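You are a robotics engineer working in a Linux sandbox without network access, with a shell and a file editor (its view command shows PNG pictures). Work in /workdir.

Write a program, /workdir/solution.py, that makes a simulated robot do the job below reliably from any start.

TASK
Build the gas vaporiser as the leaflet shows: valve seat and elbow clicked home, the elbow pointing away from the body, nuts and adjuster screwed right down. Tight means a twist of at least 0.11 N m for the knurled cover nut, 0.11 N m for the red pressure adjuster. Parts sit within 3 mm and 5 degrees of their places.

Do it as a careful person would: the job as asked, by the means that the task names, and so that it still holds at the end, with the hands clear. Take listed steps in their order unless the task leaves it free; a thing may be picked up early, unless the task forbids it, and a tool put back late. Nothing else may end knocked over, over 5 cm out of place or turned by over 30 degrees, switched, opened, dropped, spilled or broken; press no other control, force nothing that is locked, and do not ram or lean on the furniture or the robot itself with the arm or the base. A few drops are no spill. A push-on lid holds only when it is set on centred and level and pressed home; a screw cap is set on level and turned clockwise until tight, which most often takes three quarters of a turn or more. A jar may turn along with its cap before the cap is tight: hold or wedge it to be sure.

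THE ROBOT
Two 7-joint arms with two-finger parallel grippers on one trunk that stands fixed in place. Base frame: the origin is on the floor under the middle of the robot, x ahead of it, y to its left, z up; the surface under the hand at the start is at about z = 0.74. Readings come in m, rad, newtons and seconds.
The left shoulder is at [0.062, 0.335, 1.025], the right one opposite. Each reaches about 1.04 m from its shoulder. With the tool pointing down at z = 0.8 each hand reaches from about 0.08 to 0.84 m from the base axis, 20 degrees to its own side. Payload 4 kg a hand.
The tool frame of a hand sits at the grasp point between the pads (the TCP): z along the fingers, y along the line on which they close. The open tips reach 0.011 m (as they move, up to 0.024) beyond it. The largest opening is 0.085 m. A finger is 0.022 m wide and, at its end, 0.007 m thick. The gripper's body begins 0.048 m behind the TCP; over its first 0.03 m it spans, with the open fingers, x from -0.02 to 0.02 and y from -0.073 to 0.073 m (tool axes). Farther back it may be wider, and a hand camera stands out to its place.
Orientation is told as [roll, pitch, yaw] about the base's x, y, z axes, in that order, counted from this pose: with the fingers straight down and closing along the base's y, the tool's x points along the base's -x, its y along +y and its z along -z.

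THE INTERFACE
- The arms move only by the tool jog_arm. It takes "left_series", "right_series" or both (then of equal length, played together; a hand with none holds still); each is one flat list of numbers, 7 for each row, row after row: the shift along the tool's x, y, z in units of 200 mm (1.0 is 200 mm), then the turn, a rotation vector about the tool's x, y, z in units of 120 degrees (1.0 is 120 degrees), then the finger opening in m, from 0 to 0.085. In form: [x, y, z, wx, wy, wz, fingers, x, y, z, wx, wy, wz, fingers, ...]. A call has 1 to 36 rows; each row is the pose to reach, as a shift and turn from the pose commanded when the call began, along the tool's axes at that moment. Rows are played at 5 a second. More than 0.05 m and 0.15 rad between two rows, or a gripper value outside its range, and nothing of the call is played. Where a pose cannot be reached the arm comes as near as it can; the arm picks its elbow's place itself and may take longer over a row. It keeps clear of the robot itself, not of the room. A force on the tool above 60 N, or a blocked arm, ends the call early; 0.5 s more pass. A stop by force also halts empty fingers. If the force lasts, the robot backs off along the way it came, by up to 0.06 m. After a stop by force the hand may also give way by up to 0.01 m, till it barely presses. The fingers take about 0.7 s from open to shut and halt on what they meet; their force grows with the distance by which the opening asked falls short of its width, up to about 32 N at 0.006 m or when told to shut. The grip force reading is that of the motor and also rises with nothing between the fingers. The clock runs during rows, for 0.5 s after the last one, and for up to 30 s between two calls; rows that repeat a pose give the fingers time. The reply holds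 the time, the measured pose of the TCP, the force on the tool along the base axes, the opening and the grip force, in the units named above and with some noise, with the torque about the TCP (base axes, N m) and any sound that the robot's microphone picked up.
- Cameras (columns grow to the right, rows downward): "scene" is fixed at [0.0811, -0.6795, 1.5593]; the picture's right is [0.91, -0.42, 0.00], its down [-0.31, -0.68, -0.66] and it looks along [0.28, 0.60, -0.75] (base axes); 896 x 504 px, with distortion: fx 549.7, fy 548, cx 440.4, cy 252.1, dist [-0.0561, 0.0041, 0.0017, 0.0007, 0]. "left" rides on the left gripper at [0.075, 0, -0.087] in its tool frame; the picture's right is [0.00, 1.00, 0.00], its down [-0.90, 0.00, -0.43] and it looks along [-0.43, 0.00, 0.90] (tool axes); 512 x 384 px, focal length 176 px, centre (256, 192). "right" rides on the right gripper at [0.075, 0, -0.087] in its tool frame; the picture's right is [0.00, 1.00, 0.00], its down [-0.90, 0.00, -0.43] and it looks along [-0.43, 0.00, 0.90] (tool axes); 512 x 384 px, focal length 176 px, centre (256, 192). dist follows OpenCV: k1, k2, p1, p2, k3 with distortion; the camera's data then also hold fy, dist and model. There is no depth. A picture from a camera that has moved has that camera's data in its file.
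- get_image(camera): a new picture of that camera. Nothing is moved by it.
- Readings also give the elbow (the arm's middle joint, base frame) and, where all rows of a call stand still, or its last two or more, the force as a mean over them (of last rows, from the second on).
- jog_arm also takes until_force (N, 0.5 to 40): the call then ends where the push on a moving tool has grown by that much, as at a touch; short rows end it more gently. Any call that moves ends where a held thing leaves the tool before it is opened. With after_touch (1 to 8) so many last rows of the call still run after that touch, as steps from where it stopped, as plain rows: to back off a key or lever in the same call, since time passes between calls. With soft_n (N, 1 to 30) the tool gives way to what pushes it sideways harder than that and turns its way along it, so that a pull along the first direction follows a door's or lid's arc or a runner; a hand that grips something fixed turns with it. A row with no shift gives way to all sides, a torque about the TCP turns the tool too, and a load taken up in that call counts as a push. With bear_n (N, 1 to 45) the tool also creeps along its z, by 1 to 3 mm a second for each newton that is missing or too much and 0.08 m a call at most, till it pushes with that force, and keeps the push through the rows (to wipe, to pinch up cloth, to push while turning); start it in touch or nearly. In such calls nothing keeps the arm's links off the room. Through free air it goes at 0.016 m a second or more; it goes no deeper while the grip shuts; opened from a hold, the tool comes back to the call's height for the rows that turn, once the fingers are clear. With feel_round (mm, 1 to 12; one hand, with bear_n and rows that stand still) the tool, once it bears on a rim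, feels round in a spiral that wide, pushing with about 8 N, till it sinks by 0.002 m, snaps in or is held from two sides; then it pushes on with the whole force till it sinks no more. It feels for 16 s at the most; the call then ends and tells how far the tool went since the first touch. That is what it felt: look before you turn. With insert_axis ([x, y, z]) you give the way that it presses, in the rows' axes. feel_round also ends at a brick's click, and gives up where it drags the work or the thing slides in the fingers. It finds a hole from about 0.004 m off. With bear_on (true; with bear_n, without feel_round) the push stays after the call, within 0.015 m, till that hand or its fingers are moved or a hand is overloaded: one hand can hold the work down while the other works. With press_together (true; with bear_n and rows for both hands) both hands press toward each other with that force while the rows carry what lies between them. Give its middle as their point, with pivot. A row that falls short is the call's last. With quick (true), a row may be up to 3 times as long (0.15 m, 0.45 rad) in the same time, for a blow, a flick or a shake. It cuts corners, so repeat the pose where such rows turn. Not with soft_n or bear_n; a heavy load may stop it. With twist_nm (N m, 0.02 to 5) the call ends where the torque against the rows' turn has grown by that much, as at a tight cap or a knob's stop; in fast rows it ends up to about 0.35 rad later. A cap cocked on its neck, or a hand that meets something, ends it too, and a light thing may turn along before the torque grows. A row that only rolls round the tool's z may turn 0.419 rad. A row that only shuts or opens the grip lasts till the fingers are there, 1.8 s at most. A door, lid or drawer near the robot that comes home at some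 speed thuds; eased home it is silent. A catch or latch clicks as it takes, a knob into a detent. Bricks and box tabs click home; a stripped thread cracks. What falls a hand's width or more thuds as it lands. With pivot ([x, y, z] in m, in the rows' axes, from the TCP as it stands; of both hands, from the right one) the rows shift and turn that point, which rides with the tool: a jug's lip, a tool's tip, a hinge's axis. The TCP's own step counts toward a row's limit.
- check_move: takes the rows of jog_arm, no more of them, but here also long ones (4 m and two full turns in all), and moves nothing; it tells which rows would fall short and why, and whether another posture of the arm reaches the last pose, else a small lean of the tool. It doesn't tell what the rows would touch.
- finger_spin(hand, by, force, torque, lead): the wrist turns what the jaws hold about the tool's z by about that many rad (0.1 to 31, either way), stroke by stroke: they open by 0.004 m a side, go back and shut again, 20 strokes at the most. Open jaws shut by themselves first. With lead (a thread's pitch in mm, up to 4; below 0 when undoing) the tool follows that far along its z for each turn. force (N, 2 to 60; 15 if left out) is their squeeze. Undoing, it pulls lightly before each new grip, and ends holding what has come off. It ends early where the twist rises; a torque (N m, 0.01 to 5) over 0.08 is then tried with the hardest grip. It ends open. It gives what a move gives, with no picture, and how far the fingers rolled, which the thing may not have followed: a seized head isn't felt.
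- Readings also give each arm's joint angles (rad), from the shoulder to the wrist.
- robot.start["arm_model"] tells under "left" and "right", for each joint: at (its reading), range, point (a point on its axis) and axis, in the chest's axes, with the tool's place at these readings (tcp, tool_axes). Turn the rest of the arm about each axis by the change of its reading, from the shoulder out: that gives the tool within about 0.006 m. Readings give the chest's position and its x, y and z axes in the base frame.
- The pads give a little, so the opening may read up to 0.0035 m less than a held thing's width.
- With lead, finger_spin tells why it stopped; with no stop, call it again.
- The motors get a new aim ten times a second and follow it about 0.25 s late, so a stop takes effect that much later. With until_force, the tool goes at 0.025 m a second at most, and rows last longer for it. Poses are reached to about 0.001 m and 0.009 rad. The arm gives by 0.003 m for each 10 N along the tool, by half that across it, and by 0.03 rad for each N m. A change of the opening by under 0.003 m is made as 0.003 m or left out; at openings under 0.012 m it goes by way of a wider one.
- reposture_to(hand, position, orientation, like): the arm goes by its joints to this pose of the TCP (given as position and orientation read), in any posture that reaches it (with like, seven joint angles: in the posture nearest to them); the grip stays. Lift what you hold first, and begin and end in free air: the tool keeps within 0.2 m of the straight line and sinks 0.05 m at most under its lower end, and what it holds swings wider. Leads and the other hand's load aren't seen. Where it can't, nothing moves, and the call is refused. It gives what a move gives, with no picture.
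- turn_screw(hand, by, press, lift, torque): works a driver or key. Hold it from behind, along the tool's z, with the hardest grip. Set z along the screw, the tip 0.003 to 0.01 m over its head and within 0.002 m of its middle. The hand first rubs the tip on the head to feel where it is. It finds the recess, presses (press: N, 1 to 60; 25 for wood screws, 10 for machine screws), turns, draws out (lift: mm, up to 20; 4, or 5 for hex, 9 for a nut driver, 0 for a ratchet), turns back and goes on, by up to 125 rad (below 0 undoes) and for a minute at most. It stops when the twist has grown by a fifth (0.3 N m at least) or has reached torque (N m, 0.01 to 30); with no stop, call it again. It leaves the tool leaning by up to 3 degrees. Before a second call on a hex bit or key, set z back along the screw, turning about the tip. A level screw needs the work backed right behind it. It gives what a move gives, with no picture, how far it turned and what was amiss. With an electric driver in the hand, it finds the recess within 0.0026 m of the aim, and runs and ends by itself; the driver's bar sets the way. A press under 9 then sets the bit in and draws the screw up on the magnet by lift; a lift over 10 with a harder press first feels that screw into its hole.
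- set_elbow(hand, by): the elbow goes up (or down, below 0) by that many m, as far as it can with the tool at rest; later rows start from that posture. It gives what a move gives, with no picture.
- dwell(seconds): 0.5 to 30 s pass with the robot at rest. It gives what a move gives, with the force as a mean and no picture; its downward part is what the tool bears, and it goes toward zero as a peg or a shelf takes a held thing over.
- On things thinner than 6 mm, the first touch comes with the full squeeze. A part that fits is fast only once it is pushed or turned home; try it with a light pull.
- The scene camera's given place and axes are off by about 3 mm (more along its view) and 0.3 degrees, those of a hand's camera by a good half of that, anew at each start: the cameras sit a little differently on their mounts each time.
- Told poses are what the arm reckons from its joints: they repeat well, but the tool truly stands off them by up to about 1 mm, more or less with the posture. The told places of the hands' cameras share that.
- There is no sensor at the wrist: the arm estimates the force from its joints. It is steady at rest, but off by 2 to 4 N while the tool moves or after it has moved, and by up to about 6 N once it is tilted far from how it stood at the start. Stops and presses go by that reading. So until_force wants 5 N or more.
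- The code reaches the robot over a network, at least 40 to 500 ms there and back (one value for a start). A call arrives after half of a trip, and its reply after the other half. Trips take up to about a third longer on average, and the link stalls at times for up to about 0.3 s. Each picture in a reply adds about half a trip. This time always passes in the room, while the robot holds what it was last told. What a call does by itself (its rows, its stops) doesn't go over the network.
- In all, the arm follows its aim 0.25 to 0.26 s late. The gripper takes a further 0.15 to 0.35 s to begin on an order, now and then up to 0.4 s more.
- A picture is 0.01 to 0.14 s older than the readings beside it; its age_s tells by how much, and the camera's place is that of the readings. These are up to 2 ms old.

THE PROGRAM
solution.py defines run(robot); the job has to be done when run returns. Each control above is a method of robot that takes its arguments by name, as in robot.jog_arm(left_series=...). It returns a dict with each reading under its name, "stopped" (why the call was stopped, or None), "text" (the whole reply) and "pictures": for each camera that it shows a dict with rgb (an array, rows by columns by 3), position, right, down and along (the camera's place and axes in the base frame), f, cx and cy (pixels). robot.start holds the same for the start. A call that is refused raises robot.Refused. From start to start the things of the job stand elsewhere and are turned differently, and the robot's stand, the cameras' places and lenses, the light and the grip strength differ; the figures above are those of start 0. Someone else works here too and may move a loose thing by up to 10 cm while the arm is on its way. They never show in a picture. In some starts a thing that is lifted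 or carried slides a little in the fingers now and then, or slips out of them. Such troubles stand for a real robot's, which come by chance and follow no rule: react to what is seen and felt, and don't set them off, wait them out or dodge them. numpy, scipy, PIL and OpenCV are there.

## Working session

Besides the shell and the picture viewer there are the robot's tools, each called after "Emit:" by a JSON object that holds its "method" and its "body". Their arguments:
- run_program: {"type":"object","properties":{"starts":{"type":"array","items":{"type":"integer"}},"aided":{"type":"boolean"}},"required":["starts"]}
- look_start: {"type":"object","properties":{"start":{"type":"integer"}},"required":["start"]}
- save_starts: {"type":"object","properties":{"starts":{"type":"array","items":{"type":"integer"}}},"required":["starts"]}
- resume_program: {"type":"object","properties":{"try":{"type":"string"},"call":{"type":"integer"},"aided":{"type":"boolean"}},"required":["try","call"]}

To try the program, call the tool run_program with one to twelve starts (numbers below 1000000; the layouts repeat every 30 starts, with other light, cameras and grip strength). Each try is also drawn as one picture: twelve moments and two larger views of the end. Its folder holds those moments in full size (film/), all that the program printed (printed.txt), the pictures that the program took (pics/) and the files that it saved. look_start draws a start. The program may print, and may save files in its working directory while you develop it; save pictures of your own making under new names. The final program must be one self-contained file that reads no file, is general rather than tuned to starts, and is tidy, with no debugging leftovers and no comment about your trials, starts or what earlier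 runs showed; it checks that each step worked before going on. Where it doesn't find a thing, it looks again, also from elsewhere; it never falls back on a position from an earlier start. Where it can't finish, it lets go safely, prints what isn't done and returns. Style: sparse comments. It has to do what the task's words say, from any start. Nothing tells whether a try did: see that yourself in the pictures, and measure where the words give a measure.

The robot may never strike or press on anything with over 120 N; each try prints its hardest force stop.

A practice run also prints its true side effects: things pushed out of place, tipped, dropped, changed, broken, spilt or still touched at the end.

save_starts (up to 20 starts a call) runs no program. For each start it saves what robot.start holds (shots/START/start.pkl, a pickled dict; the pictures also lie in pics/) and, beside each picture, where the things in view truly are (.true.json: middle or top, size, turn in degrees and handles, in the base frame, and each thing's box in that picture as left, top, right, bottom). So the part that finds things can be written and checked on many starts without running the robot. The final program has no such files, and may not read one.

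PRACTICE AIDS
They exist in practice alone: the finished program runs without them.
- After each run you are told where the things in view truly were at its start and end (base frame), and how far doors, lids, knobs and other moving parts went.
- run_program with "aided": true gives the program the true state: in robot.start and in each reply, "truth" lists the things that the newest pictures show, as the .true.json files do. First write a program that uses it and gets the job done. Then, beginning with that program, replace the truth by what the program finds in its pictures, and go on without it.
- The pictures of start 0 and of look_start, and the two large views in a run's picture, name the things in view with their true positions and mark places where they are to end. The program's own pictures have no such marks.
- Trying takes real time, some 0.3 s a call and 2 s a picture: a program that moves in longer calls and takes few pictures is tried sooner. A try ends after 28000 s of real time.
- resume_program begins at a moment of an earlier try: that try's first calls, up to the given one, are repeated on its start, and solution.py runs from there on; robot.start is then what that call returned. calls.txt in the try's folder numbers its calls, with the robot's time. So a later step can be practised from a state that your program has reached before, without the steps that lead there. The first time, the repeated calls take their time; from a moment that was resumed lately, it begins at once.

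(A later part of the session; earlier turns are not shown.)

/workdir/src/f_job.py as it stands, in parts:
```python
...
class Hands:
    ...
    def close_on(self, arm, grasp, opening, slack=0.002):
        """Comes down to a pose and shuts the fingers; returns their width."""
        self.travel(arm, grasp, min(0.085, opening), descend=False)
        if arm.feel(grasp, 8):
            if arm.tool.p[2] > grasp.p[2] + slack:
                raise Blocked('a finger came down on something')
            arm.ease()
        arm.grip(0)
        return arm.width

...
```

Emit:
{"method": "run_program", "body": {"starts": [100,101,102,103,104,105,106,107,108,109,110,111], "aided": true}}

```text
start 100: the program ran to its end; ended at 1675 s after 477 calls; force stops 0; side effects: none; picture: runs/031_start100/film.png
truly, at the start (base frame, m): vaporiser body middle [0.566, 0.096, 0.768], turned -90.0 degrees; bronze filter thimble middle [0.709, 0.494, 0.751], turned 107.0 degrees; valve rocker middle [0.684, 0.156, 0.745], turned -101.0 degrees; orange bossed diaphragm middle [0.45, 0.274, 0.749], turned 148.0 degrees; blue main spring middle [0.588, 0.367, 0.755], turned 141.0 degrees; nylon spring seat middle [0.347, 0.269, 0.747], turned -11.0 degrees; black tower cover middle [0.723, -0.227, 0.764], turned 68.0 degrees; brass valve seat middle [0.672, 0.096, 0.748], turned -107.0 degrees; knurled cover nut middle [0.601, -0.031, 0.746], turned -163.0 degrees; knurled cover nut middle [0.379, 0.03, 0.746], turned 90.0 degrees; knurled cover nut middle [0.5, -0.166, 0.746], turned 6.0 degrees; knurled cover nut middle [0.373, -0.165, 0.746], turned -99.0 degrees; red pressure adjuster middle [0.681, 0.034, 0.751], turned -173.0 degrees; green outlet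 elbow middle [0.563, -0.282, 0.751], turned -71.0 degrees
truly, at the end (base frame, m): vaporiser body middle [0.566, 0.095, 0.768], turned -93.0 degrees; nylon spring seat middle [0.555, 0.1, 0.813], turned -14.0 degrees; black tower cover middle [0.556, 0.1, 0.806], turned 87.0 degrees; knurled cover nut middle [0.598, 0.051, 0.796], turned -178.0 degrees; knurled cover nut middle [0.512, 0.148, 0.796], turned 98.0 degrees; knurled cover nut middle [0.604, 0.143, 0.796], turned 18.0 degrees; knurled cover nut middle [0.507, 0.056, 0.797], turned -103.0 degrees; red pressure adjuster middle [0.556, 0.1, 0.832], turned -157.0 degrees; green outlet elbow middle [0.55, 0.006, 0.78], turned -92.0 degrees

start 101: the program ran to its end; ended at 1700 s after 495 calls; force stops 0; side effects: none; picture: runs/031_start101/film.png
truly, at the start (base frame, m): vaporiser body middle [0.562, -0.03, 0.768], turned -59.0 degrees; bronze filter thimble middle [0.75, 0.204, 0.751], turned -177.0 degrees; valve rocker middle [0.462, 0.207, 0.745], turned -176.0 degrees; orange bossed diaphragm middle [0.754, 0.32, 0.749], turned 103.0 degrees; blue main spring middle [0.737, 0.01, 0.755], turned -166.0 degrees; nylon spring seat middle [0.628, 0.178, 0.747], turned -21.0 degrees; black tower cover middle [0.692, -0.354, 0.764], turned -127.0 degrees; brass valve seat middle [0.71, 0.125, 0.748], turned -151.0 degrees; knurled cover nut middle [0.423, -0.119, 0.746], turned 142.0 degrees; knurled cover nut middle [0.402, -0.171, 0.746], turned 107.0 degrees; knurled cover nut middle [0.457, -0.254, 0.746], turned -110.0 degrees; knurled cover nut middle [0.395, -0.261, 0.746], turned -64.0 degrees; red pressure adjuster middle [0.657, -0.209, 0.751], turned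 106.0 degrees; green outlet elbow middle [0.451, -0.385, 0.751], turned -7.0 degrees
truly, at the end (base frame, m): vaporiser body middle [0.56, -0.029, 0.768], turned -59.0 degrees; nylon spring seat middle [0.548, -0.03, 0.813], turned -50.0 degrees; black tower cover middle [0.548, -0.032, 0.806], turned -150.0 degrees; knurled cover nut middle [0.611, -0.047, 0.796], turned 109.0 degrees; knurled cover nut middle [0.485, -0.015, 0.796], turned 113.0 degrees; knurled cover nut middle [0.564, 0.032, 0.796], turned -95.0 degrees; knurled cover nut middle [0.532, -0.094, 0.796], turned -65.0 degrees; red pressure adjuster middle [0.548, -0.032, 0.832], turned 138.0 degrees; green outlet elbow middle [0.596, -0.112, 0.78], turned -59.0 degrees

start 102: the program ran to its end; ended at 1791 s after 530 calls; force stops 0; side effects: none; picture: runs/031_start102/film.png
truly, at the start (base frame, m): vaporiser body middle [0.485, -0.053, 0.768], turned -85.0 degrees; bronze filter thimble middle [0.593, 0.018, 0.751], turned -56.0 degrees; valve rocker middle [0.309, 0.047, 0.745], turned -112.0 degrees; orange bossed diaphragm middle [0.569, 0.204, 0.749], turned 70.0 degrees; blue main spring middle [0.364, 0.085, 0.755], turned -175.0 degrees; nylon spring seat middle [0.401, 0.213, 0.747], turned 70.0 degrees; black tower cover middle [0.55, -0.256, 0.764], turned 133.0 degrees; brass valve seat middle [0.515, 0.075, 0.748], turned 47.0 degrees; knurled cover nut middle [0.36, -0.185, 0.746], turned 54.0 degrees; knurled cover nut middle [0.418, -0.192, 0.746], turned -8.0 degrees; knurled cover nut middle [0.394, -0.401, 0.746], turned -26.0 degrees; knurled cover nut middle [0.444, -0.386, 0.746], turned -9.0 degrees; red pressure adjuster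 middle [0.655, -0.106, 0.751], turned -53.0 degrees; green outlet elbow middle [0.428, -0.28, 0.751], turned 78.0 degrees; vaporiser leaflet middle [0.796, -0.05, 0.873], turned -90.0 degrees
truly, at the end (base frame, m): vaporiser body middle [0.482, -0.057, 0.768], turned -81.0 degrees; orange bossed diaphragm middle [0.47, -0.055, 0.787], turned 58.0 degrees; blue main spring middle [0.471, -0.055, 0.797], turned -37.0 degrees; nylon spring seat middle [0.47, -0.055, 0.813], turned 46.0 degrees; black tower cover middle [0.471, -0.055, 0.806], turned 99.0 degrees; knurled cover nut middle [0.417, -0.016, 0.796], turned 49.0 degrees; knurled cover nut middle [0.523, -0.093, 0.796], turned -17.0 degrees; knurled cover nut middle [0.432, -0.107, 0.797], turned -4.0 degrees; knurled cover nut middle [0.508, -0.002, 0.796], turned 12.0 degrees; red pressure adjuster middle [0.471, -0.055, 0.832], turned -10.0 degrees; green outlet elbow middle [0.485, -0.147, 0.78], turned -81.0 degrees; length of timber middle [0.84, 0.42, 0.759], turned -86.0 degrees

start 103: the program ran to its end; ended at 1602 s after 480 calls; force stops 0; side effects: none; picture: runs/031_start103/film.png
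truly, at the start (base frame, m): vaporiser body middle [0.493, 0.05, 0.768], turned -89.0 degrees; bronze filter thimble middle [0.456, 0.209, 0.751], turned 139.0 degrees; valve rocker middle [0.333, 0.434, 0.745], turned -17.0 degrees; orange bossed diaphragm middle [0.652, 0.404, 0.749], turned -88.0 degrees; blue main spring middle [0.568, 0.233, 0.755], turned 32.0 degrees; nylon spring seat middle [0.308, 0.179, 0.747], turned 140.0 degrees; black tower cover middle [0.594, -0.195, 0.764], turned 93.0 degrees; brass valve seat middle [0.606, 0.166, 0.748], turned 39.0 degrees; knurled cover nut middle [0.334, 0.032, 0.746], turned 21.0 degrees; knurled cover nut middle [0.359, -0.113, 0.746], turned -67.0 degrees; knurled cover nut middle [0.456, -0.082, 0.746], turned 125.0 degrees; knurled cover nut middle [0.483, -0.203, 0.746], turned -131.0 degrees; red pressure adjuster middle [0.637, 0.102, 0.751], turned -59.0 degrees; green outlet elbow middle [0.591, -0.316, 0.751], turned 125.0 degrees; vaporiser leaflet middle [0.792, 0.026, 0.873], turned -95.0 degrees
truly, at the end (base frame, m): vaporiser body middle [0.492, 0.05, 0.768], turned -89.0 degrees; black tower cover middle [0.48, 0.054, 0.806], turned 92.0 degrees; knurled cover nut middle [0.433, 0.099, 0.796], turned 21.0 degrees; knurled cover nut middle [0.525, 0.101, 0.796], turned -54.0 degrees; knurled cover nut middle [0.528, 0.009, 0.796], turned 111.0 degrees; knurled cover nut middle [0.436, 0.007, 0.797], turned -131.0 degrees; red pressure adjuster middle [0.48, 0.054, 0.832], turned -53.0 degrees; green outlet elbow middle [0.483, -0.04, 0.78], turned -89.0 degrees; length of timber middle [0.84, 0.52, 0.759], turned -86.0 degrees

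start 104: the program ran to its end; ended at 3307 s after 1911 calls; force stops 0; side effects: none; picture: runs/031_start104/film.png
truly, at the start (base frame, m): vaporiser body middle [0.455, 0.05, 0.768], turned -96.0 degrees; bronze filter thimble middle [0.705, 0.185, 0.751], turned -25.0 degrees; valve rocker middle [0.282, 0.172, 0.745], turned -105.0 degrees; orange bossed diaphragm middle [0.478, 0.258, 0.749], turned 169.0 degrees; blue main spring middle [0.345, 0.077, 0.755], turned -86.0 degrees; nylon spring seat middle [0.319, 0.335, 0.747], turned 135.0 degrees; black tower cover middle [0.488, -0.265, 0.764], turned -92.0 degrees; brass valve seat middle [0.567, 0.074, 0.748], turned 99.0 degrees; knurled cover nut middle [0.284, -0.007, 0.746], turned -163.0 degrees; knurled cover nut middle [0.327, -0.207, 0.746], turned 137.0 degrees; knurled cover nut middle [0.293, -0.326, 0.746], turned -105.0 degrees; knurled cover nut middle [0.37, -0.371, 0.746], turned 59.0 degrees; red pressure adjuster middle [0.552, -0.092, 0.751], turned 79.0 degrees; green outlet elbow middle [0.478, -0.418, 0.751], turned -11.0 degrees; vaporiser leaflet middle [0.754, -0.068, 0.873], turned -96.0 degrees
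truly, at the end (base frame, m): vaporiser body middle [0.464, 0.051, 0.768], turned -99.0 degrees; bronze filter thimble middle [0.478, 0.039, 0.761], turned 19.0 degrees; valve rocker middle [0.453, 0.063, 0.773], turned -99.0 degrees; orange bossed diaphragm middle [0.478, 0.258, 0.749], turned 169.0 degrees; blue main spring middle [0.345, 0.077, 0.755], turned -86.0 degrees; nylon spring seat middle [0.319, 0.335, 0.747], turned 135.0 degrees; black tower cover middle [0.488, -0.265, 0.764], turned -92.0 degrees; knurled cover nut middle [0.284, -0.007, 0.746], turned -163.0 degrees; knurled cover nut middle [0.327, -0.207, 0.746], turned 137.0 degrees; knurled cover nut middle [0.293, -0.326, 0.746], turned -105.0 degrees; knurled cover nut middle [0.37, -0.371, 0.746], turned 59.0 degrees; red pressure adjuster middle [0.552, -0.092, 0.751], turned 79.0 degrees; green outlet elbow middle [0.478, -0.418, 0.751], turned -11.0 degrees; length of timber middle [0.79, 0.47, 0.759], turned -86.0 degrees

start 105: the program ran to its end; ended at 1595 s after 453 calls; force stops 0; side effects: none; picture: runs/031_start105/film.png
truly, at the start (base frame, m): vaporiser body middle [0.517, -0.119, 0.768], turned -86.0 degrees; bronze filter thimble middle [0.649, 0.284, 0.751], turned -119.0 degrees; valve rocker middle [0.658, 0.117, 0.745], turned -154.0 degrees; orange bossed diaphragm middle [0.517, 0.272, 0.749], turned 49.0 degrees; blue main spring middle [0.522, 0.021, 0.755], turned 150.0 degrees; nylon spring seat middle [0.426, 0.017, 0.747], turned 92.0 degrees; black tower cover middle [0.631, -0.315, 0.764], turned -73.0 degrees; brass valve seat middle [0.664, -0.031, 0.748], turned 29.0 degrees; knurled cover nut middle [0.526, -0.28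, 0.746], turned 113.0 degrees; knurled cover nut middle [0.398, -0.237, 0.746], turned -169.0 degrees; knurled cover nut middle [0.545, -0.416, 0.746], turned -155.0 degrees; knurled cover nut middle [0.428, -0.375, 0.746], turned 64.0 degrees; red pressure adjuster middle [0.679, -0.146, 0.751], turned -67.0 degrees; green outlet elbow middle [0.673, -0.499, 0.751], turned 168.0 degrees
truly, at the end (base frame, m): vaporiser body middle [0.515, -0.122, 0.768], turned -89.0 degrees; orange bossed diaphragm middle [0.504, -0.119, 0.787], turned 9.0 degrees; blue main spring middle [0.504, -0.119, 0.797], turned 135.0 degrees; nylon spring seat middle [0.504, -0.118, 0.813], turned 77.0 degrees; black tower cover middle [0.504, -0.118, 0.806], turned -89.0 degrees; knurled cover nut middle [0.457, -0.073, 0.796], turned 131.0 degrees; knurled cover nut middle [0.551, -0.163, 0.796], turned 177.0 degrees; knurled cover nut middle [0.459, -0.165, 0.796], turned -147.0 degrees; knurled cover nut middle [0.549, -0.071, 0.796], turned 66.0 degrees; red pressure adjuster middle [0.504, -0.118, 0.832], turned -48.0 degrees; green outlet elbow middle [0.506, -0.212, 0.78], turned -89.0 degrees

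start 106: the program ran to its end; ended at 1640 s after 449 calls; force stops 0; side effects: none; picture: runs/031_start106/film.png
truly, at the start (base frame, m): vaporiser body middle [0.457, 0.062, 0.768], turned -94.0 degrees; bronze filter thimble middle [0.397, 0.216, 0.751], turned -160.0 degrees; valve rocker middle [0.46, 0.356, 0.745], turned 177.0 degrees; orange bossed diaphragm middle [0.562, 0.344, 0.749], turned 94.0 degrees; blue main spring middle [0.356, 0.365, 0.755], turned 18.0 degrees; nylon spring seat middle [0.262, 0.218, 0.747], turned 54.0 degrees; black tower cover middle [0.49, -0.203, 0.764], turned 76.0 degrees; brass valve seat middle [0.57, 0.159, 0.748], turned 120.0 degrees; knurled cover nut middle [0.34, 0.005, 0.746], turned 118.0 degrees; knurled cover nut middle [0.428, -0.068, 0.746], turned 120.0 degrees; knurled cover nut middle [0.289, -0.122, 0.746], turned -117.0 degrees; knurled cover nut middle [0.34, -0.222, 0.746], turned 127.0 degrees; red pressure adjuster middle [0.529, -0.057, 0.751], turned 73.0 degrees; green outlet elbow middle [0.454, -0.378, 0.751], turned -127.0 degrees; vaporiser leaflet middle [0.721, 0.047, 0.873], turned -93.0 degrees
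truly, at the end (base frame, m): vaporiser body middle [0.456, 0.064, 0.768], turned -93.0 degrees; orange bossed diaphragm middle [0.445, 0.069, 0.787], turned 61.0 degrees; blue main spring middle [0.446, 0.07, 0.797], turned -29.0 degrees; nylon spring seat middle [0.446, 0.07, 0.813], turned 52.0 degrees; black tower cover middle [0.445, 0.069, 0.806], turned 87.0 degrees; knurled cover nut middle [0.488, 0.021, 0.796], turned 91.0 degrees; knurled cover nut middle [0.402, 0.118, 0.796], turned 121.0 degrees; knurled cover nut middle [0.494, 0.112, 0.796], turned -135.0 degrees; knurled cover nut middle [0.397, 0.026, 0.796], turned 136.0 degrees; red pressure adjuster middle [0.445, 0.069, 0.832], turned 104.0 degrees; green outlet elbow middle [0.44, -0.024, 0.78], turned -93.0 degrees; length of timber middle [0.79, 0.52, 0.759], turned -86.0 degrees

start 107: the program ran to its end; ended at 1759 s after 467 calls; force stops 0; side effects: none; picture: runs/031_start107/film.png
truly, at the start (base frame, m): vaporiser body middle [0.486, 0.024, 0.768], turned 7.0 degrees; bronze filter thimble middle [0.481, -0.115, 0.751], turned -85.0 degrees; valve rocker middle [0.293, 0.069, 0.745], turned 51.0 degrees; orange bossed diaphragm middle [0.588, 0.332, 0.749], turned -76.0 degrees; blue main spring middle [0.67, 0.239, 0.755], turned 176.0 degrees; nylon spring seat middle [0.365, 0.331, 0.747], turned 72.0 degrees; black tower cover middle [0.571, -0.287, 0.764], turned 97.0 degrees; brass valve seat middle [0.44, 0.185, 0.748], turned -178.0 degrees; knurled cover nut middle [0.356, -0.026, 0.746], turned -14.0 degrees; knurled cover nut middle [0.468, -0.216, 0.746], turned -179.0 degrees; knurled cover nut middle [0.404, -0.258, 0.746],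 turned 119.0 degrees; knurled cover nut middle [0.374, -0.183, 0.746], turned 21.0 degrees; red pressure adjuster middle [0.537, -0.129, 0.751], turned 95.0 degrees; green outlet elbow middle [0.469, -0.398, 0.751], turned -81.0 degrees; vaporiser leaflet middle [0.782, -0.019, 0.873], turned -89.0 degrees
truly, at the end (base frame, m): vaporiser body middle [0.487, 0.021, 0.768], turned 3.0 degrees; orange bossed diaphragm middle [0.484, 0.009, 0.787], turned -117.0 degrees; blue main spring middle [0.484, 0.009, 0.797], turned 164.0 degrees; nylon spring seat middle [0.484, 0.008, 0.813], turned 31.0 degrees; black tower cover middle [0.484, 0.009, 0.806], turned 93.0 degrees; knurled cover nut middle [0.527, 0.058, 0.796], turned -38.0 degrees; knurled cover nut middle [0.435, 0.053, 0.796], turned -179.0 degrees; knurled cover nut middle [0.532, -0.034, 0.797], turned 121.0 degrees; knurled cover nut middle [0.44, -0.039, 0.796], turned 28.0 degrees; red pressure adjuster middle [0.484, 0.009, 0.832], turned 117.0 degrees; green outlet elbow middle [0.577, 0.015, 0.78], turned 3.0 degrees; length of timber middle [0.84, 0.47, 0.759], turned -86.0 degrees

start 108: the program ran to its end; ended at 1730 s after 504 calls; force stops 0; side effects: none; picture: runs/031_start108/film.png
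truly, at the start (base frame, m): vaporiser body middle [0.517, 0.096, 0.768], turned -90.0 degrees; bronze filter thimble middle [0.332, 0.175, 0.751], turned -16.0 degrees; valve rocker middle [0.39, 0.214, 0.745], turned -153.0 degrees; orange bossed diaphragm middle [0.516, 0.309, 0.749], turned 61.0 degrees; blue main spring middle [0.382, 0.115, 0.755], turned -2.0 degrees; nylon spring seat middle [0.455, 0.44, 0.747], turned -142.0 degrees; black tower cover middle [0.61, -0.149, 0.764], turned 94.0 degrees; brass valve seat middle [0.62, 0.245, 0.748], turned -113.0 degrees; knurled cover nut middle [0.385, 0.044, 0.746], turned 170.0 degrees; knurled cover nut middle [0.312, -0.079, 0.746], turned 98.0 degrees; knurled cover nut middle [0.436, -0.137, 0.746], turned 84.0 degrees; knurled cover nut middle [0.371, -0.26, 0.746], turned -39.0 degrees; red pressure adjuster middle [0.632, 0.147, 0.751], turned 86.0 degrees; green outlet elbow middle [0.604, -0.324, 0.751], turned -2.0 degrees; vaporiser leaflet middle [0.81, 0.131, 0.873], turned -93.0 degrees
truly, at the end (base frame, m): vaporiser body middle [0.541, 0.074, 0.768], turned -91.0 degrees; nylon spring seat middle [0.53, 0.077, 0.813], turned 172.0 degrees; black tower cover middle [0.53, 0.078, 0.806], turned 89.0 degrees; knurled cover nut middle [0.575, 0.031, 0.796], turned -43.0 degrees; knurled cover nut middle [0.576, 0.123, 0.796], turned 78.0 degrees; knurled cover nut middle [0.484, 0.125, 0.796], turned 83.0 degrees; knurled cover nut middle [0.483, 0.033, 0.796], turned -30.0 degrees; red pressure adjuster middle [0.53, 0.078, 0.832], turned 73.0 degrees; green outlet elbow middle [0.528, -0.015, 0.78], turned -91.0 degrees; length of timber middle [0.84, 0.57, 0.759], turned -86.0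 degrees

start 109: the program ran to its end; ended at 1618 s after 420 calls; force stops 0; side effects: none; picture: runs/031_start109/film.png
truly, at the start (base frame, m): vaporiser body middle [0.529, 0.054, 0.768], turned 86.0 degrees; bronze filter thimble middle [0.614, 0.25, 0.751], turned -108.0 degrees; valve rocker middle [0.757, 0.383, 0.745], turned -154.0 degrees; orange bossed diaphragm middle [0.48, 0.243, 0.749], turned -166.0 degrees; blue main spring middle [0.572, 0.424, 0.755], turned -141.0 degrees; nylon spring seat middle [0.522, 0.353, 0.747], turned 37.0 degrees; black tower cover middle [0.616, -0.169, 0.764], turned -177.0 degrees; brass valve seat middle [0.596, 0.323, 0.748], turned -147.0 degrees; knurled cover nut middle [0.395, -0.077, 0.746], turned 156.0 degrees; knurled cover nut middle [0.474, -0.124, 0.746], turned 35.0 degrees; knurled cover nut middle [0.445, -0.229, 0.746], turned 155.0 degrees; knurled cover nut middle [0.334, -0.207, 0.746], turned 137.0 degrees; red pressure adjuster middle [0.658, -0.048, 0.751], turned -103.0 degrees; green outlet elbow middle [0.621, -0.34, 0.751], turned -36.0 degrees; vaporiser leaflet middle [0.854, -0.003, 0.873], turned -92.0 degrees
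truly, at the end (base frame, m): vaporiser body middle [0.53, 0.054, 0.768], turned 85.0 degrees; orange bossed diaphragm middle [0.541, 0.049, 0.787], turned 173.0 degrees; blue main spring middle [0.541, 0.048, 0.797], turned -176.0 degrees; nylon spring seat middle [0.541, 0.049, 0.813], turned 2.0 degrees; black tower cover middle [0.541, 0.049, 0.806], turned 175.0 degrees; knurled cover nut middle [0.583, -0.001, 0.796], turned 135.0 degrees; knurled cover nut middle [0.499, 0.099, 0.796], turned 31.0 degrees; knurled cover nut middle [0.491, 0.008, 0.796], turned 167.0 degrees; knurled cover nut middle [0.591, 0.091, 0.796], turned 143.0 degrees; red pressure adjuster middle [0.541, 0.049, 0.832], turned -90.0 degrees; green outlet elbow middle [0.549, 0.142, 0.78], turned 86.0 degrees

start 110: the program ran to its end; ended at 1566 s after 430 calls; force stops 0; side effects: none; picture: runs/031_start110/film.png
truly, at the start (base frame, m): vaporiser body middle [0.496, -0.061, 0.768], turned -95.0 degrees; bronze filter thimble middle [0.376, 0.095, 0.751], turned -90.0 degrees; valve rocker middle [0.392, 0.182, 0.745], turned 157.0 degrees; orange bossed diaphragm middle [0.558, 0.155, 0.749], turned 103.0 degrees; blue main spring middle [0.433, 0.089, 0.755], turned -100.0 degrees; nylon spring seat middle [0.425, 0.358, 0.747], turned -163.0 degrees; black tower cover middle [0.57, -0.262, 0.764], turned -178.0 degrees; brass valve seat middle [0.683, 0.151, 0.748], turned -56.0 degrees; knurled cover nut middle [0.424, -0.205, 0.746], turned 47.0 degrees; knurled cover nut middle [0.379, -0.268, 0.746], turned 104.0 degrees; knurled cover nut middle [0.317, -0.211, 0.746], turned 113.0 degrees; knurled cover nut middle [0.444, -0.272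, 0.746], turned 77.0 degrees; red pressure adjuster middle [0.626, -0.081, 0.751], turned 147.0 degrees; green outlet elbow middle [0.441, -0.397, 0.751], turned -30.0 degrees; vaporiser leaflet middle [0.779, -0.105, 0.873], turned -92.0 degrees
truly, at the end (base frame, m): vaporiser body middle [0.496, -0.065, 0.768], turned -97.0 degrees; orange bossed diaphragm middle [0.486, -0.059, 0.787], turned 81.0 degrees; blue main spring middle [0.486, -0.06, 0.797], turned -123.0 degrees; nylon spring seat middle [0.486, -0.06, 0.813], turned 145.0 degrees; black tower cover middle [0.485, -0.059, 0.806], turned 173.0 degrees; knurled cover nut middle [0.525, -0.11, 0.796], turned 43.0 degrees; knurled cover nut middle [0.434, -0.099, 0.796], turned 108.0 degrees; knurled cover nut middle [0.536, -0.019, 0.796], turned 102.0 degrees; knurled cover nut middle [0.445, -0.008, 0.796], turned 106.0 degrees; red pressure adjuster middle [0.485, -0.059, 0.832], turned 157.0 degrees; green outlet elbow middle [0.474, -0.152, 0.78], turned -97.0 degrees; length of timber middle [0.84, 0.42, 0.759], turned -86.0 degrees

start 111: the program ran to its end; ended at 1499 s after 417 calls; force stops 0; side effects: none; picture: runs/031_start111/film.png
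truly, at the start (base frame, m): vaporiser body middle [0.457, 0.156, 0.768], turned -84.0 degrees; bronze filter thimble middle [0.584, 0.114, 0.751], turned 71.0 degrees; valve rocker middle [0.354, 0.352, 0.745], turned -33.0 degrees; orange bossed diaphragm middle [0.289, 0.131, 0.749], turned 16.0 degrees; blue main spring middle [0.631, 0.395, 0.755], turned 174.0 degrees; nylon spring seat middle [0.431, 0.354, 0.747], turned -106.0 degrees; black tower cover middle [0.524, -0.124, 0.764], turned 167.0 degrees; brass valve seat middle [0.593, 0.262, 0.748], turned 134.0 degrees; knurled cover nut middle [0.384, -0.005, 0.746], turned 35.0 degrees; knurled cover nut middle [0.428, -0.01, 0.746], turned 67.0 degrees; knurled cover nut middle [0.245, -0.081, 0.746], turned 113.0 degrees; knurled cover nut middle [0.295, -0.18, 0.746], turned 161.0 degrees; red pressure adjuster middle [0.575, 0.036, 0.751], turned -39.0 degrees; green outlet elbow middle [0.427, -0.321, 0.751], turned 21.0 degrees; vaporiser leaflet middle [0.741, 0.077, 0.873], turned -96.0 degrees
truly, at the end (base frame, m): vaporiser body middle [0.457, 0.156, 0.768], turned -88.0 degrees; nylon spring seat middle [0.444, 0.16, 0.813], turned -135.0 degrees; black tower cover middle [0.445, 0.16, 0.806], turned -178.0 degrees; knurled cover nut middle [0.397, 0.204, 0.796], turned 51.0 degrees; knurled cover nut middle [0.493, 0.115, 0.796], turned 51.0 degrees; knurled cover nut middle [0.489, 0.207, 0.796], turned 82.0 degrees; knurled cover nut middle [0.401, 0.112, 0.796], turned 156.0 degrees; red pressure adjuster middle [0.445, 0.16, 0.832], turned -19.0 degrees; green outlet elbow middle [0.449, 0.066, 0.78], turned -87.0 degrees; length of timber middle [0.79, 0.57, 0.759], turned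 -86.0 degrees
```

```bash
cd /workdir; for d in runs/031*; do echo ${d##*t} $(grep -h "Trying\|NOTE mis\|Not done\|Error\|sits False" $d/log.txt | sed 's/Trying again: the//; s/NOTE //; s/ the fingers//' | cut -c1-42 | tr '\n' ';') snaps $(grep -c "heard: snap" $d/log.txt); done
```

```text
100 fingers missed the rocker; mis 1.4 0.84; snaps 2
101 diaphragm slipped out of; cover has slid in; mis 0.6 0.8; snaps 2
102 rocker has slid in; rocker slipped out of; spring slipped out of; nut slipped out of; mis 0.6 0.79; snaps 2
103 elbow slipped out of; mis -1.0 0.71; snaps 2
104 filter does not go in; filter does not go in; filter has slid in; filter has slid in; valve seat has slid in; rocker does not go in; rocker does not go in; rocker does not go in; rocker does not go in; rocker does not go in; sits False v116 d(-3.1 0.2) 0.9 s0.93 tr; rocker does not sit right; sits False v124 d(-3.2 0.4) 0.4 s0.92 tr; diaphragm could not be taken; diaphragm could not be taken; diaphragm could not be taken; diaphragm could not be taken; diaphragm could not be taken; diaphragm could not be taken; diaphragm could not be taken; diaphragm could not be taken; diaphragm could not be taken; diaphragm could not be taken;Not done: diaphragm, spring, spring seat, ; snaps 1
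105 mis -0.5 0.76; snaps 2
106 mis 0.7 0.78; snaps 2
107 fingers missed the nut; mis 3.7 0.76; mis 0.2 0.78; snaps 2
108 nut slipped out of; nut lay too close to the body; mis 0.9 0.84; snaps 2
109 mis 0.8 0.71; snaps 2
110 mis 0.7 0.77; snaps 2
111 mis -0.3 0.83; snaps 2
```

```bash
cd /workdir && ls && wc -l src/*.py && cat runs/031_start104/log.txt | cut -c1-220 | head -120
```

```text
dev
keep
pics
runs
shots
solution.py
src
src_old
start0
v
  111 src/a_core.py
  277 src/b_view.py
  152 src/c_parts.py
  250 src/d_arm.py
  338 src/e_bench.py
  806 src/f_job.py
 1934 total
survey 21.1 (array([0.444, 0.053]), -96) (array([ 0.662, -0.057]), np.float64(0.22)) ['nut 0.84', 'elbow 0.75', 'nut 0.86', 'cover 0.88', 'nut 0.85', 'juster 0.75', 'nut 0.82', 'spring 0.61', 'e seat 0.77', 'rocker 0.53'
    body v7 d(-0.3 -1.5 -1.6) -0.2 s0.94
cal right (-0.4 -1.6 -2.9) [ 0.15 -0.15 -0.06] 0.91 (443.1 54.1)
    body v11 d(4.0 -0.1 -0.0) 0.8 s0.51
cal left (2.1 0.4 -2.7) [ 0.03 -0.08 -0.07] 0.56 (445.0 53.1)
== 81.8 filter
  inspect left filter upright [0.705 0.189] s0.51 v15 err(0.1 3.8) tilt0
    hand v16 (2.8 0.0 38.7) d(0.6 -0.1 1.1)
    body v17 d(-1.9 -0.9 -0.2) 1.8 s0.54
    hand v17 (2.8 -0.1 38.7) d(0.3 0.0 1.6)
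    hand v18 (2.8 -0.1 38.7) d(0.5 -0.0 1.4)
    foot (14.0 28.1 18.0) True
    foot (14.2 28.5 17.9) None
      133.8 jog_arm 9  the left tool went since the first touch: [-0.0021, 0.0017, -0.0009] | 
    foot (13.0 27.0 16.9) None
    body v19 d(1.5 -2.9 0.1) -1.9 s0.54
    hand v19 (2.8 -0.1 38.7) d(0.4 0.1 3.0)
    hand v20 (2.8 -0.1 38.7) d(0.3 -0.2 3.2)
    body v21 d(0.0 -0.3 -0.1) -0.3 s0.53
    hand v21 (2.8 -0.1 38.7) d(0.7 -0.0 1.0)
    hand v22 (2.8 -0.1 38.7) d(0.3 -0.1 3.3)
    body v23 d(-0.6 0.3 -0.3) 1.5 s0.52
    hand v23 (2.8 -0.1 38.7) d(0.4 0.0 3.1)
    hand v24 (2.8 -0.1 38.7) d(0.3 -0.0 3.2)
    foot (13.8 28.0 17.7) True
    foot (13.9 28.1 17.6) None
    foot (14.0 29.0 17.6) True
    foot (14.5 29.5 17.5) None
    foot (13.2 27.8 17.3) True
    foot (13.5 28.2 17.2) None
    foot (13.5 27.9 17.3) True
    foot (13.9 28.4 17.1) None
    foot (14.4 27.1 17.6) True
    foot (14.6 27.4 17.5) None
    foot (14.4 27.8 17.5) True
    foot (14.7 28.2 17.4) None
    foot (15.0 28.3 17.5) True
    foot (15.3 28.7 17.4) None
    body v25 d(2.0 -1.0 -0.3) -1.7 s0.53
    hand v25 (2.8 -0.1 38.7) d(0.4 -0.0 0.9)
    hand v26 (2.8 -0.1 38.7) d(0.7 -0.1 0.4)
    body v27 d(-0.5 0.3 -0.1) 1.5 s0.52
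    hand v27 (2.8 -0.1 38.7) d(0.5 0.0 0.9)
    hand v28 (2.8 -0.1 38.7) d(0.4 -0.0 0.8)
    foot (13.7 27.9 17.4) True
    foot (13.9 28.4 17.4) None
    foot (14.1 29.9 17.3) True
    foot (14.1 29.9 17.2) None
    foot (13.0 29.6 17.2) True
    foot (13.3 30.1 17.1) None
    foot (12.5 28.6 17.1) True
    foot (12.8 28.9 17.0) None
    foot (12.5 27.3 17.4) True
    foot (12.8 27.8 17.3) None
    foot (13.5 27.0 17.3) True
    foot (13.8 27.3 17.2) None
    foot (14.1 26.2 17.5) True
    foot (14.5 26.8 17.4) None
    foot (15.0 26.5 17.4) True
    foot (15.3 27.1 17.3) None
    foot (15.9 27.8 17.5) True
    foot (16.1 28.0 17.5) None
    foot (15.4 28.6 17.4) True
    foot (15.6 28.9 17.3) None
    foot (14.5 29.7 17.6) True
    foot (14.7 30.0 17.5) None
Trying again: the filter does not go in
  set_down
== 351.4 filter
  inspect left filter upright [0.633 0.12 ] s0.63 v30 err(2.4 -1.4) tilt0
    hand v31 (3.5 0.0 38.4) d(-0.2 0.0 0.4)
    body v32 d(1.6 -0.8 -0.1) -1.4 s0.54
    hand v32 (3.5 0.0 38.4) d(-0.3 -0.1 -3.7)
    hand v33 (3.5 0.0 38.4) d(-0.2 0.2 -3.8)
    foot (13.9 28.5 20.7) True
    foot (13.7 28.5 20.6) None
      386.0 jog_arm 9  the left tool went since the first touch: [0.0027, 0.0009, -0.0073] / stopped in row 8 (left hand): it sank and bears again, or is held from two sides; the commanded pose | 
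    foot (12.8 31.4 13.5) None
    body v34 d(-0.7 0.8 -0.1) 0.2 s0.53
    hand v34 (3.5 0.0 38.4) d(-0.4 0.0 -3.7)
    hand v35 (3.5 0.0 38.4) d(-0.3 0.2 -1.7)
    foot (14.4 28.5 20.7) True
    foot (14.6 28.6 20.6) None
    body v36 d(0.3 -0.5 0.0) 0.1 s0.54
    hand v36 (3.5 0.0 38.4) d(-0.3 0.3 -3.9)
    hand v37 (3.5 0.0 38.4) d(-0.3 0.3 -3.4)
    foot (14.0 27.7 20.6) True
    foot (14.2 28.2 20.5) None
Trying again: the filter does not go in
  set_down
== 428.5 filter
  inspect left filter upright [0.626 0.099] s0.65 v39 err(2.7 -1.8) tilt0
    hand v40 (3.7 0.0 38.4) dthe filter has slid in the fingers
Trying again: the filter has slid in the fingers
  set_down
== 455.0 filter
  inspect left filter upright [0.629 0.097] s0.66 v42 err(2.9 -1.6) tilt0
    hand v43 (4.4 0.0 37.8) dthe filter has slid in the fingers
Trying again: the filter has slid in the fingers
  set_down
== 479.1 filter
  inspect left filter upright [0.629 0.097] s0.68 v45 err(2.9 -1.7) tilt0
    hand v46 (3.9 0.0 38.3) d(-0.1 0.3 -0.0)
    body v47 d(0.1 0.1 -0.2) -0.4 s0.55
    hand v47 (3.9 0.3 38.3) d(-0.4 0.0 -4.0)
    hand v48 (3.9 0.3 38.3) d(-0.2 -0.1 -3.9)
    foot (13.6 29.3 9.8) True
    body v49 d(-0.1 1.6 1.4) -0.9 s0.59
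  sits True v49 d(1.3 0.7) 0.0 s0.55 truth (13.1 27.4) foot 10 tilt 0 yaw 118
== 511.9 valve seat
  inspect left valve seat upright [0.569 0.072] s0.71 v50 err(1.8 -1.8) tilt0
    hand v51 (0.5 0.0 32.6) d(0.2 0.1 1.1)
    body v52 d(2.0 0.1 0.2) 0.3 s0.51
    hand v52 (0.5 0.1 32.6) d(0.2 -0.1 1.0)
    hand v53 (0.5 0.1 32.6) dthe valve seat has slid in the fingers
Trying again: the valve seat has slid in the fingers
  set_down
== 545.4 valve seat
  inspect left valve seat upright [0.577 0.023] s0.65 v55 err(0.8 -2.5) tilt0
  upside_down True
```

```bash
cd /workdir && grep -n "def \|^class " src/f_job.py src/e_bench.py src/b_view.py | cut -c1-150; cat dev/off.py
```

```text
src/f_job.py:5:def lowest_tip(pose, width):
src/f_job.py:9:def pinch(thing):
src/f_job.py:22:class Hands:
src/f_job.py:25:    def __init__(self, robot):
src/f_job.py:32:    def use(self, arm):
src/f_job.py:37:    def park(self, arm):
src/f_job.py:56:    def unwind(self, arm):
src/f_job.py:58:        def room(way):
src/f_job.py:68:    def cost(self, arm, pose, opening=None, ignore=None, body=True):
src/f_job.py:78:    def travel(self, arm, goal, opening=None, descend=True):
src/f_job.py:90:    def look_down(self, arm, point, height, yaw=None, opening=None):
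src/f_job.py:109:    def nearest_arm(self, p):
src/f_job.py:113:    def overview(self, p):
src/f_job.py:118:    def survey(self):
src/f_job.py:130:    def calibrate(self, arm):
src/f_job.py:149:    def fit_body(self, view, least=0.5):
src/f_job.py:156:    def find_body(self, arm, yaw=None):
src/f_job.py:169:    def seek(self, kind):
src/f_job.py:187:    def inspect(self, arm, thing, yaw=None):
src/f_job.py:200:    def upside_down(self, arm, thing, grasp):
src/f_job.py:208:    def close_on(self, arm, grasp, opening, slack=0.002):
src/f_job.py:218:    def take(self, arm, thing, grasp):
src/f_job.py:231:    def in_hand(self, arm, view):
src/f_job.py:245:    def set_down(self, arm, pose):
src/f_job.py:257:    def free_spots(self, thing):
src/f_job.py:263:    def put_aside(self, arm):
src/f_job.py:274:    def pull_body(self, away):
src/f_job.py:297:    def any_grips(self, thing):
src/f_job.py:317:    def retrieve(self, thing):
src/f_job.py:344:    def relocate(self, arm, thing, suits):
src/f_job.py:364:    def tilts(self, arm, thing):
src/f_job.py:390:    def arm_to_turn(self, thing):
src/f_job.py:395:    def turn_up(self, arm, thing):
src/f_job.py:408:class Job(Hands):
src/f_job.py:409:    def __init__(self, robot):
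src/f_job.py:417:    def step(self):
src/f_job.py:420:    def plan(self, step, thing, arms):
src/f_job.py:434:    def placing_cost(self, arm, step, turn, grip):
src/f_job.py:439:    def recover_stray(self, step, around):
src/f_job.py:462:    def account_for(self, step):
src/f_job.py:483:    def fetch(self, step):
src/f_job.py:527:    def line_up(self, arm, step):
src/f_job.py:544:    def lower(self, arm, step, goal, feel_round):
src/f_job.py:546:        def height():
src/f_job.py:558:    def insert(self, arm, step):
src/f_job.py:575:    def sits(self, arm, step):
src/f_job.py:593:    def regrip(self, arm, step):
src/f_job.py:602:    def misalignment(self, arm, step):
src/f_job.py:613:    def align(self, arm, step):
src/f_job.py:624:    def holds_fast(self, arm, step):
src/f_job.py:632:    def take_out(self, arm, step, why):
src/f_job.py:637:    def fell_in(self, arm, step):
src/f_job.py:653:    def put_in(self, step):
src/f_job.py:678:    def click_home(self, arm, step):
src/f_job.py:699:    def tighten(self, arm, step):
src/f_job.py:708:    def screw_down(self, arm, step):
src/f_job.py:729:    def install(self):
src/f_job.py:740:    def recover(self, error):
src/f_job.py:762:    def attempt(self, action):
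src/f_job.py:774:    def prepare(self):
src/f_job.py:782:    def build(self):
src/f_job.py:790:    def stand_clear(self):
src/f_job.py:799:def run(robot):
src/e_bench.py:5:class Thing:
src/e_bench.py:8:    def __init__(self, kind, posture, spot, offset, score, view):
src/e_bench.py:14:    def carried(self, carry):
src/e_bench.py:20:    def flip(self):
src/e_bench.py:24:    def middle(self):
src/e_bench.py:28:    def handles(self):
src/e_bench.py:37:    def cylinders(self):
src/e_bench.py:52:def shows_pad(view, rocker):
src/e_bench.py:57:def shows_bore(view, elbow):
src/e_bench.py:62:def shows_bare_spring(view, seat):
src/e_bench.py:67:def shows_spring_seat(view, cover):
src/e_bench.py:72:def match(view, patch, kind, posture, offset):
src/e_bench.py:79:    def outline(pose):
src/e_bench.py:106:def match_round(view, pixels, shape, rim, period):
src/e_bench.py:116:def distance(points, cylinders):
src/e_bench.py:124:class Bench:
src/e_bench.py:127:    def __init__(self):
src/e_bench.py:133:    def stage(self):
src/e_bench.py:138:    def shape(self):
src/e_bench.py:142:    def wanted(self):
src/e_bench.py:145:    def behind_leaflet(self, P, eye):
src/e_bench.py:154:    def before_leaflet(self, patches):
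src/e_bench.py:157:    def body_mask(self, view):
src/e_bench.py:165:    def identify(self, patches, pixels, area, whole):
src/e_bench.py:185:    def notice(self, patches):
src/e_bench.py:203:    def forget(self, thing):
src/e_bench.py:206:    def add(self, new):
src/e_bench.py:214:    def find_body(self, pictures, best_score=0.4):
src/e_bench.py:224:    def find_leaflet(self, pictures):
src/e_bench.py:249:    def likely_middles(self, pictures, kind, around):
src/e_bench.py:263:    def has_room(self, kind, p):
src/e_bench.py:270:    def find_stray(self, pictures, kind, around, place):
src/e_bench.py:278:        def fitted(pose):
src/e_bench.py:308:    def on_top(self, p):
src/e_bench.py:312:    def body_cylinders(self):
src/e_bench.py:322:    def free(self, p, radius, ignore=None):
src/e_bench.py:329:    def clearance(self, centres, radii, ignore=None, body=True):
src/b_view.py:5:class View:
src/b_view.py:8:    def __init__(self, picture, width, mount):
src/b_view.py:20:    def camera(self):
src/b_view.py:23:    def project(self, P):
src/b_view.py:27:    def cast(self, uv, z=TABLE):
src/b_view.py:33:    def sample(self, uv, mode=cv2.INTER_LINEAR):
src/b_view.py:39:    def sees(self, P):
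src/b_view.py:55:    def outline(self, shape, pose):
src/b_view.py:65:    def edges(self, uv, n, reach):
src/b_view.py:76:    def edge_score(self, uv, n):
src/b_view.py:78:        def step(d):
src/b_view.py:84:def fit(views, shape, pose, sigma, reaches=(3, 3, 2, 1.5, 1.5), mount_sigma=None):
src/b_view.py:123:def search(view, shape, pose, radius, turns=(0.0,)):
src/b_view.py:147:class Patches:
src/b_view.py:150:    def __init__(self, view):
src/b_view.py:176:    def has(self, names):
src/b_view.py:179:    def split(self, mask):
src/b_view.py:188:    def share(self, mask, P):
src/b_view.py:195:def hull(points):
src/b_view.py:199:def middle(outline):
src/b_view.py:204:def overlap(a, b):
src/b_view.py:211:def ring(x, y, z, r, a0=0.0, a1=2 * np.pi, gap=2.0):
src/b_view.py:217:def line(a, b, gap=2.0):
src/b_view.py:223:def join(pieces):
src/b_view.py:227:def posed(shape, offset):
src/b_view.py:228:    def moved(eye):
src/b_view.py:234:class Solid:
src/b_view.py:237:    def __init__(self, rods, circles=(), bore=0.0, gap=1.5):
src/b_view.py:242:    def circle(self, middle, axis, r):
src/b_view.py:248:    def hits(self, P, eye, shrink=0.0):
src/b_view.py:265:    def __call__(self, eye):
import sys,glob,pickle,json,re
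sys.path.insert(0,'/workdir/dev')
for f in sorted(glob.glob('/workdir/src/[a-y]_*.py')): exec(open(f).read(),globals())
def pk(f,h,mount=None):
    d=pickle.load(open(f,'rb'))
    return View(d['pic'],Pose(*d['pose'][h]),d.get('w',{h:0.085})[h],np.zeros(6) if mount is None else mount)
def draw(view,shape,pose,r=50,size=400,gain=1.2,centre=None):
    s=size/2/r; u,v=view.project(pose.p if centre is None else centre)
    M=np.array([[s,0,-(u-r)*s],[0,s,-(v-r)*s]])
    im=np.clip(cv2.warpAffine(view.rgb[:,:,::-1],M,(size,size),flags=cv2.INTER_CUBIC)*float(gain),0,255).astype(np.uint8)
    if shape:
        for q in (view.outline(shape,pose)[1]-[u-r,v-r])*s: cv2.circle(im,tuple(np.round(q*16).astype(int)),16,(255,0,255),-1,cv2.LINE_AA,4)
    return im
def grid(ims,n):
    ims=list(ims)
    while len(ims)%n: ims.append(np.zeros_like(ims[0]))
    return np.vstack([np.hstack(ims[i:i+n]) for i in range(0,len(ims),n)])
def tune(views,make,G,pose,sigma,ks=(3,2,2,1.5,1.5),fixed=()):
    from scipy.optimize import least_squares
    K=[k for k in G if k not in fixed]; x=np.array([G[k] for k in K],float); x0=x.copy()
    poses=pose if isinstance(pose,list) else [pose]*len(views)
    y=np.zeros(6); sg=np.array(sigma,float)
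    def sh(x): return make({**G,**dict(zip(K,x))})
    for k in ks:
        obs=[]
        for v,p0 in zip(views,poses):
            p=p0@Pose(y[:3]*sg[:3],rot(y[3:]*sg[3:])); eye=p.inv()@v.camera.p
            P0,T=sh(x)(eye); P=p@P0; ok=v.sees(P); uv=v.project(P); t=v.project(P+1e-4*T@p.R.T)-uv; n=np.c_[t[:,1],-t[:,0]]/norm(t,axis=1)[:,None]
            off,c=v.edges(uv,n,k); ok&=c>0.05
            Jx=[]
            for i in range(len(x)):
                for e in (1e-3,-1e-3):
                    P1=sh(x+e*np.eye(len(x))[i])(eye)[0]
                    if len(P1)==len(P0): break
                Jx.append((P1-P0)/e)
            obs.append((v,p0,P0[ok],np.array(Jx)[:,ok],(uv+n*off[:,None])[ok],n[ok]))
        def res(z):
            return np.concatenate([((v.project(p0@Pose(z[:3]*sg[:3],rot(z[3:6]*sg[3:]))@(P0+np.tensordot(z[6:]-x,J,1)))-q)*n).sum(1) for v,p0,P0,J,q,n in obs]+[z[:6]*0.3,(z[6:]-x0)*0.2])
        r=least_squares(res,np.r_[y,x],loss='cauchy',f_scale=k/4); y,x=r.x[:6],r.x[6:]
    print({k:round(float(a),2) for k,a in zip(K,x)},'res',np.median(abs(r.fun)).round(2),(y*sg*1e3).round(1))
    return sh(x),[p0@Pose(y[:3]*sg[:3],rot(y[3:]*sg[3:])) for p0 in poses]
def pv(f):
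    d=pickle.load(open(f,'rb'))
    return View(d['pic'],d['w']['h'],d['mount'])
def lv(run,n):
    d=pickle.load(open(glob.glob(f'/workdir/runs/{run}*/views/{n:03d}.pkl')[0],'rb')); d['pic']['rgb']=cv2.imdecode(d['png'],1)
    v=View(d['pic'],d['w']['h'],d['mount']); v.d=d; v.n=n
    b=Bench(); b.done=[STEPS[i] for i in d['done']]; b.body=d['body'] and Pose(*d['body']); b.leaflet=d['leaflet'] and (Pose(*d['leaflet'][:2]),d['leaflet'][2]); v.b=b
    return v
KN={k.name:k for k in KINDS}
```

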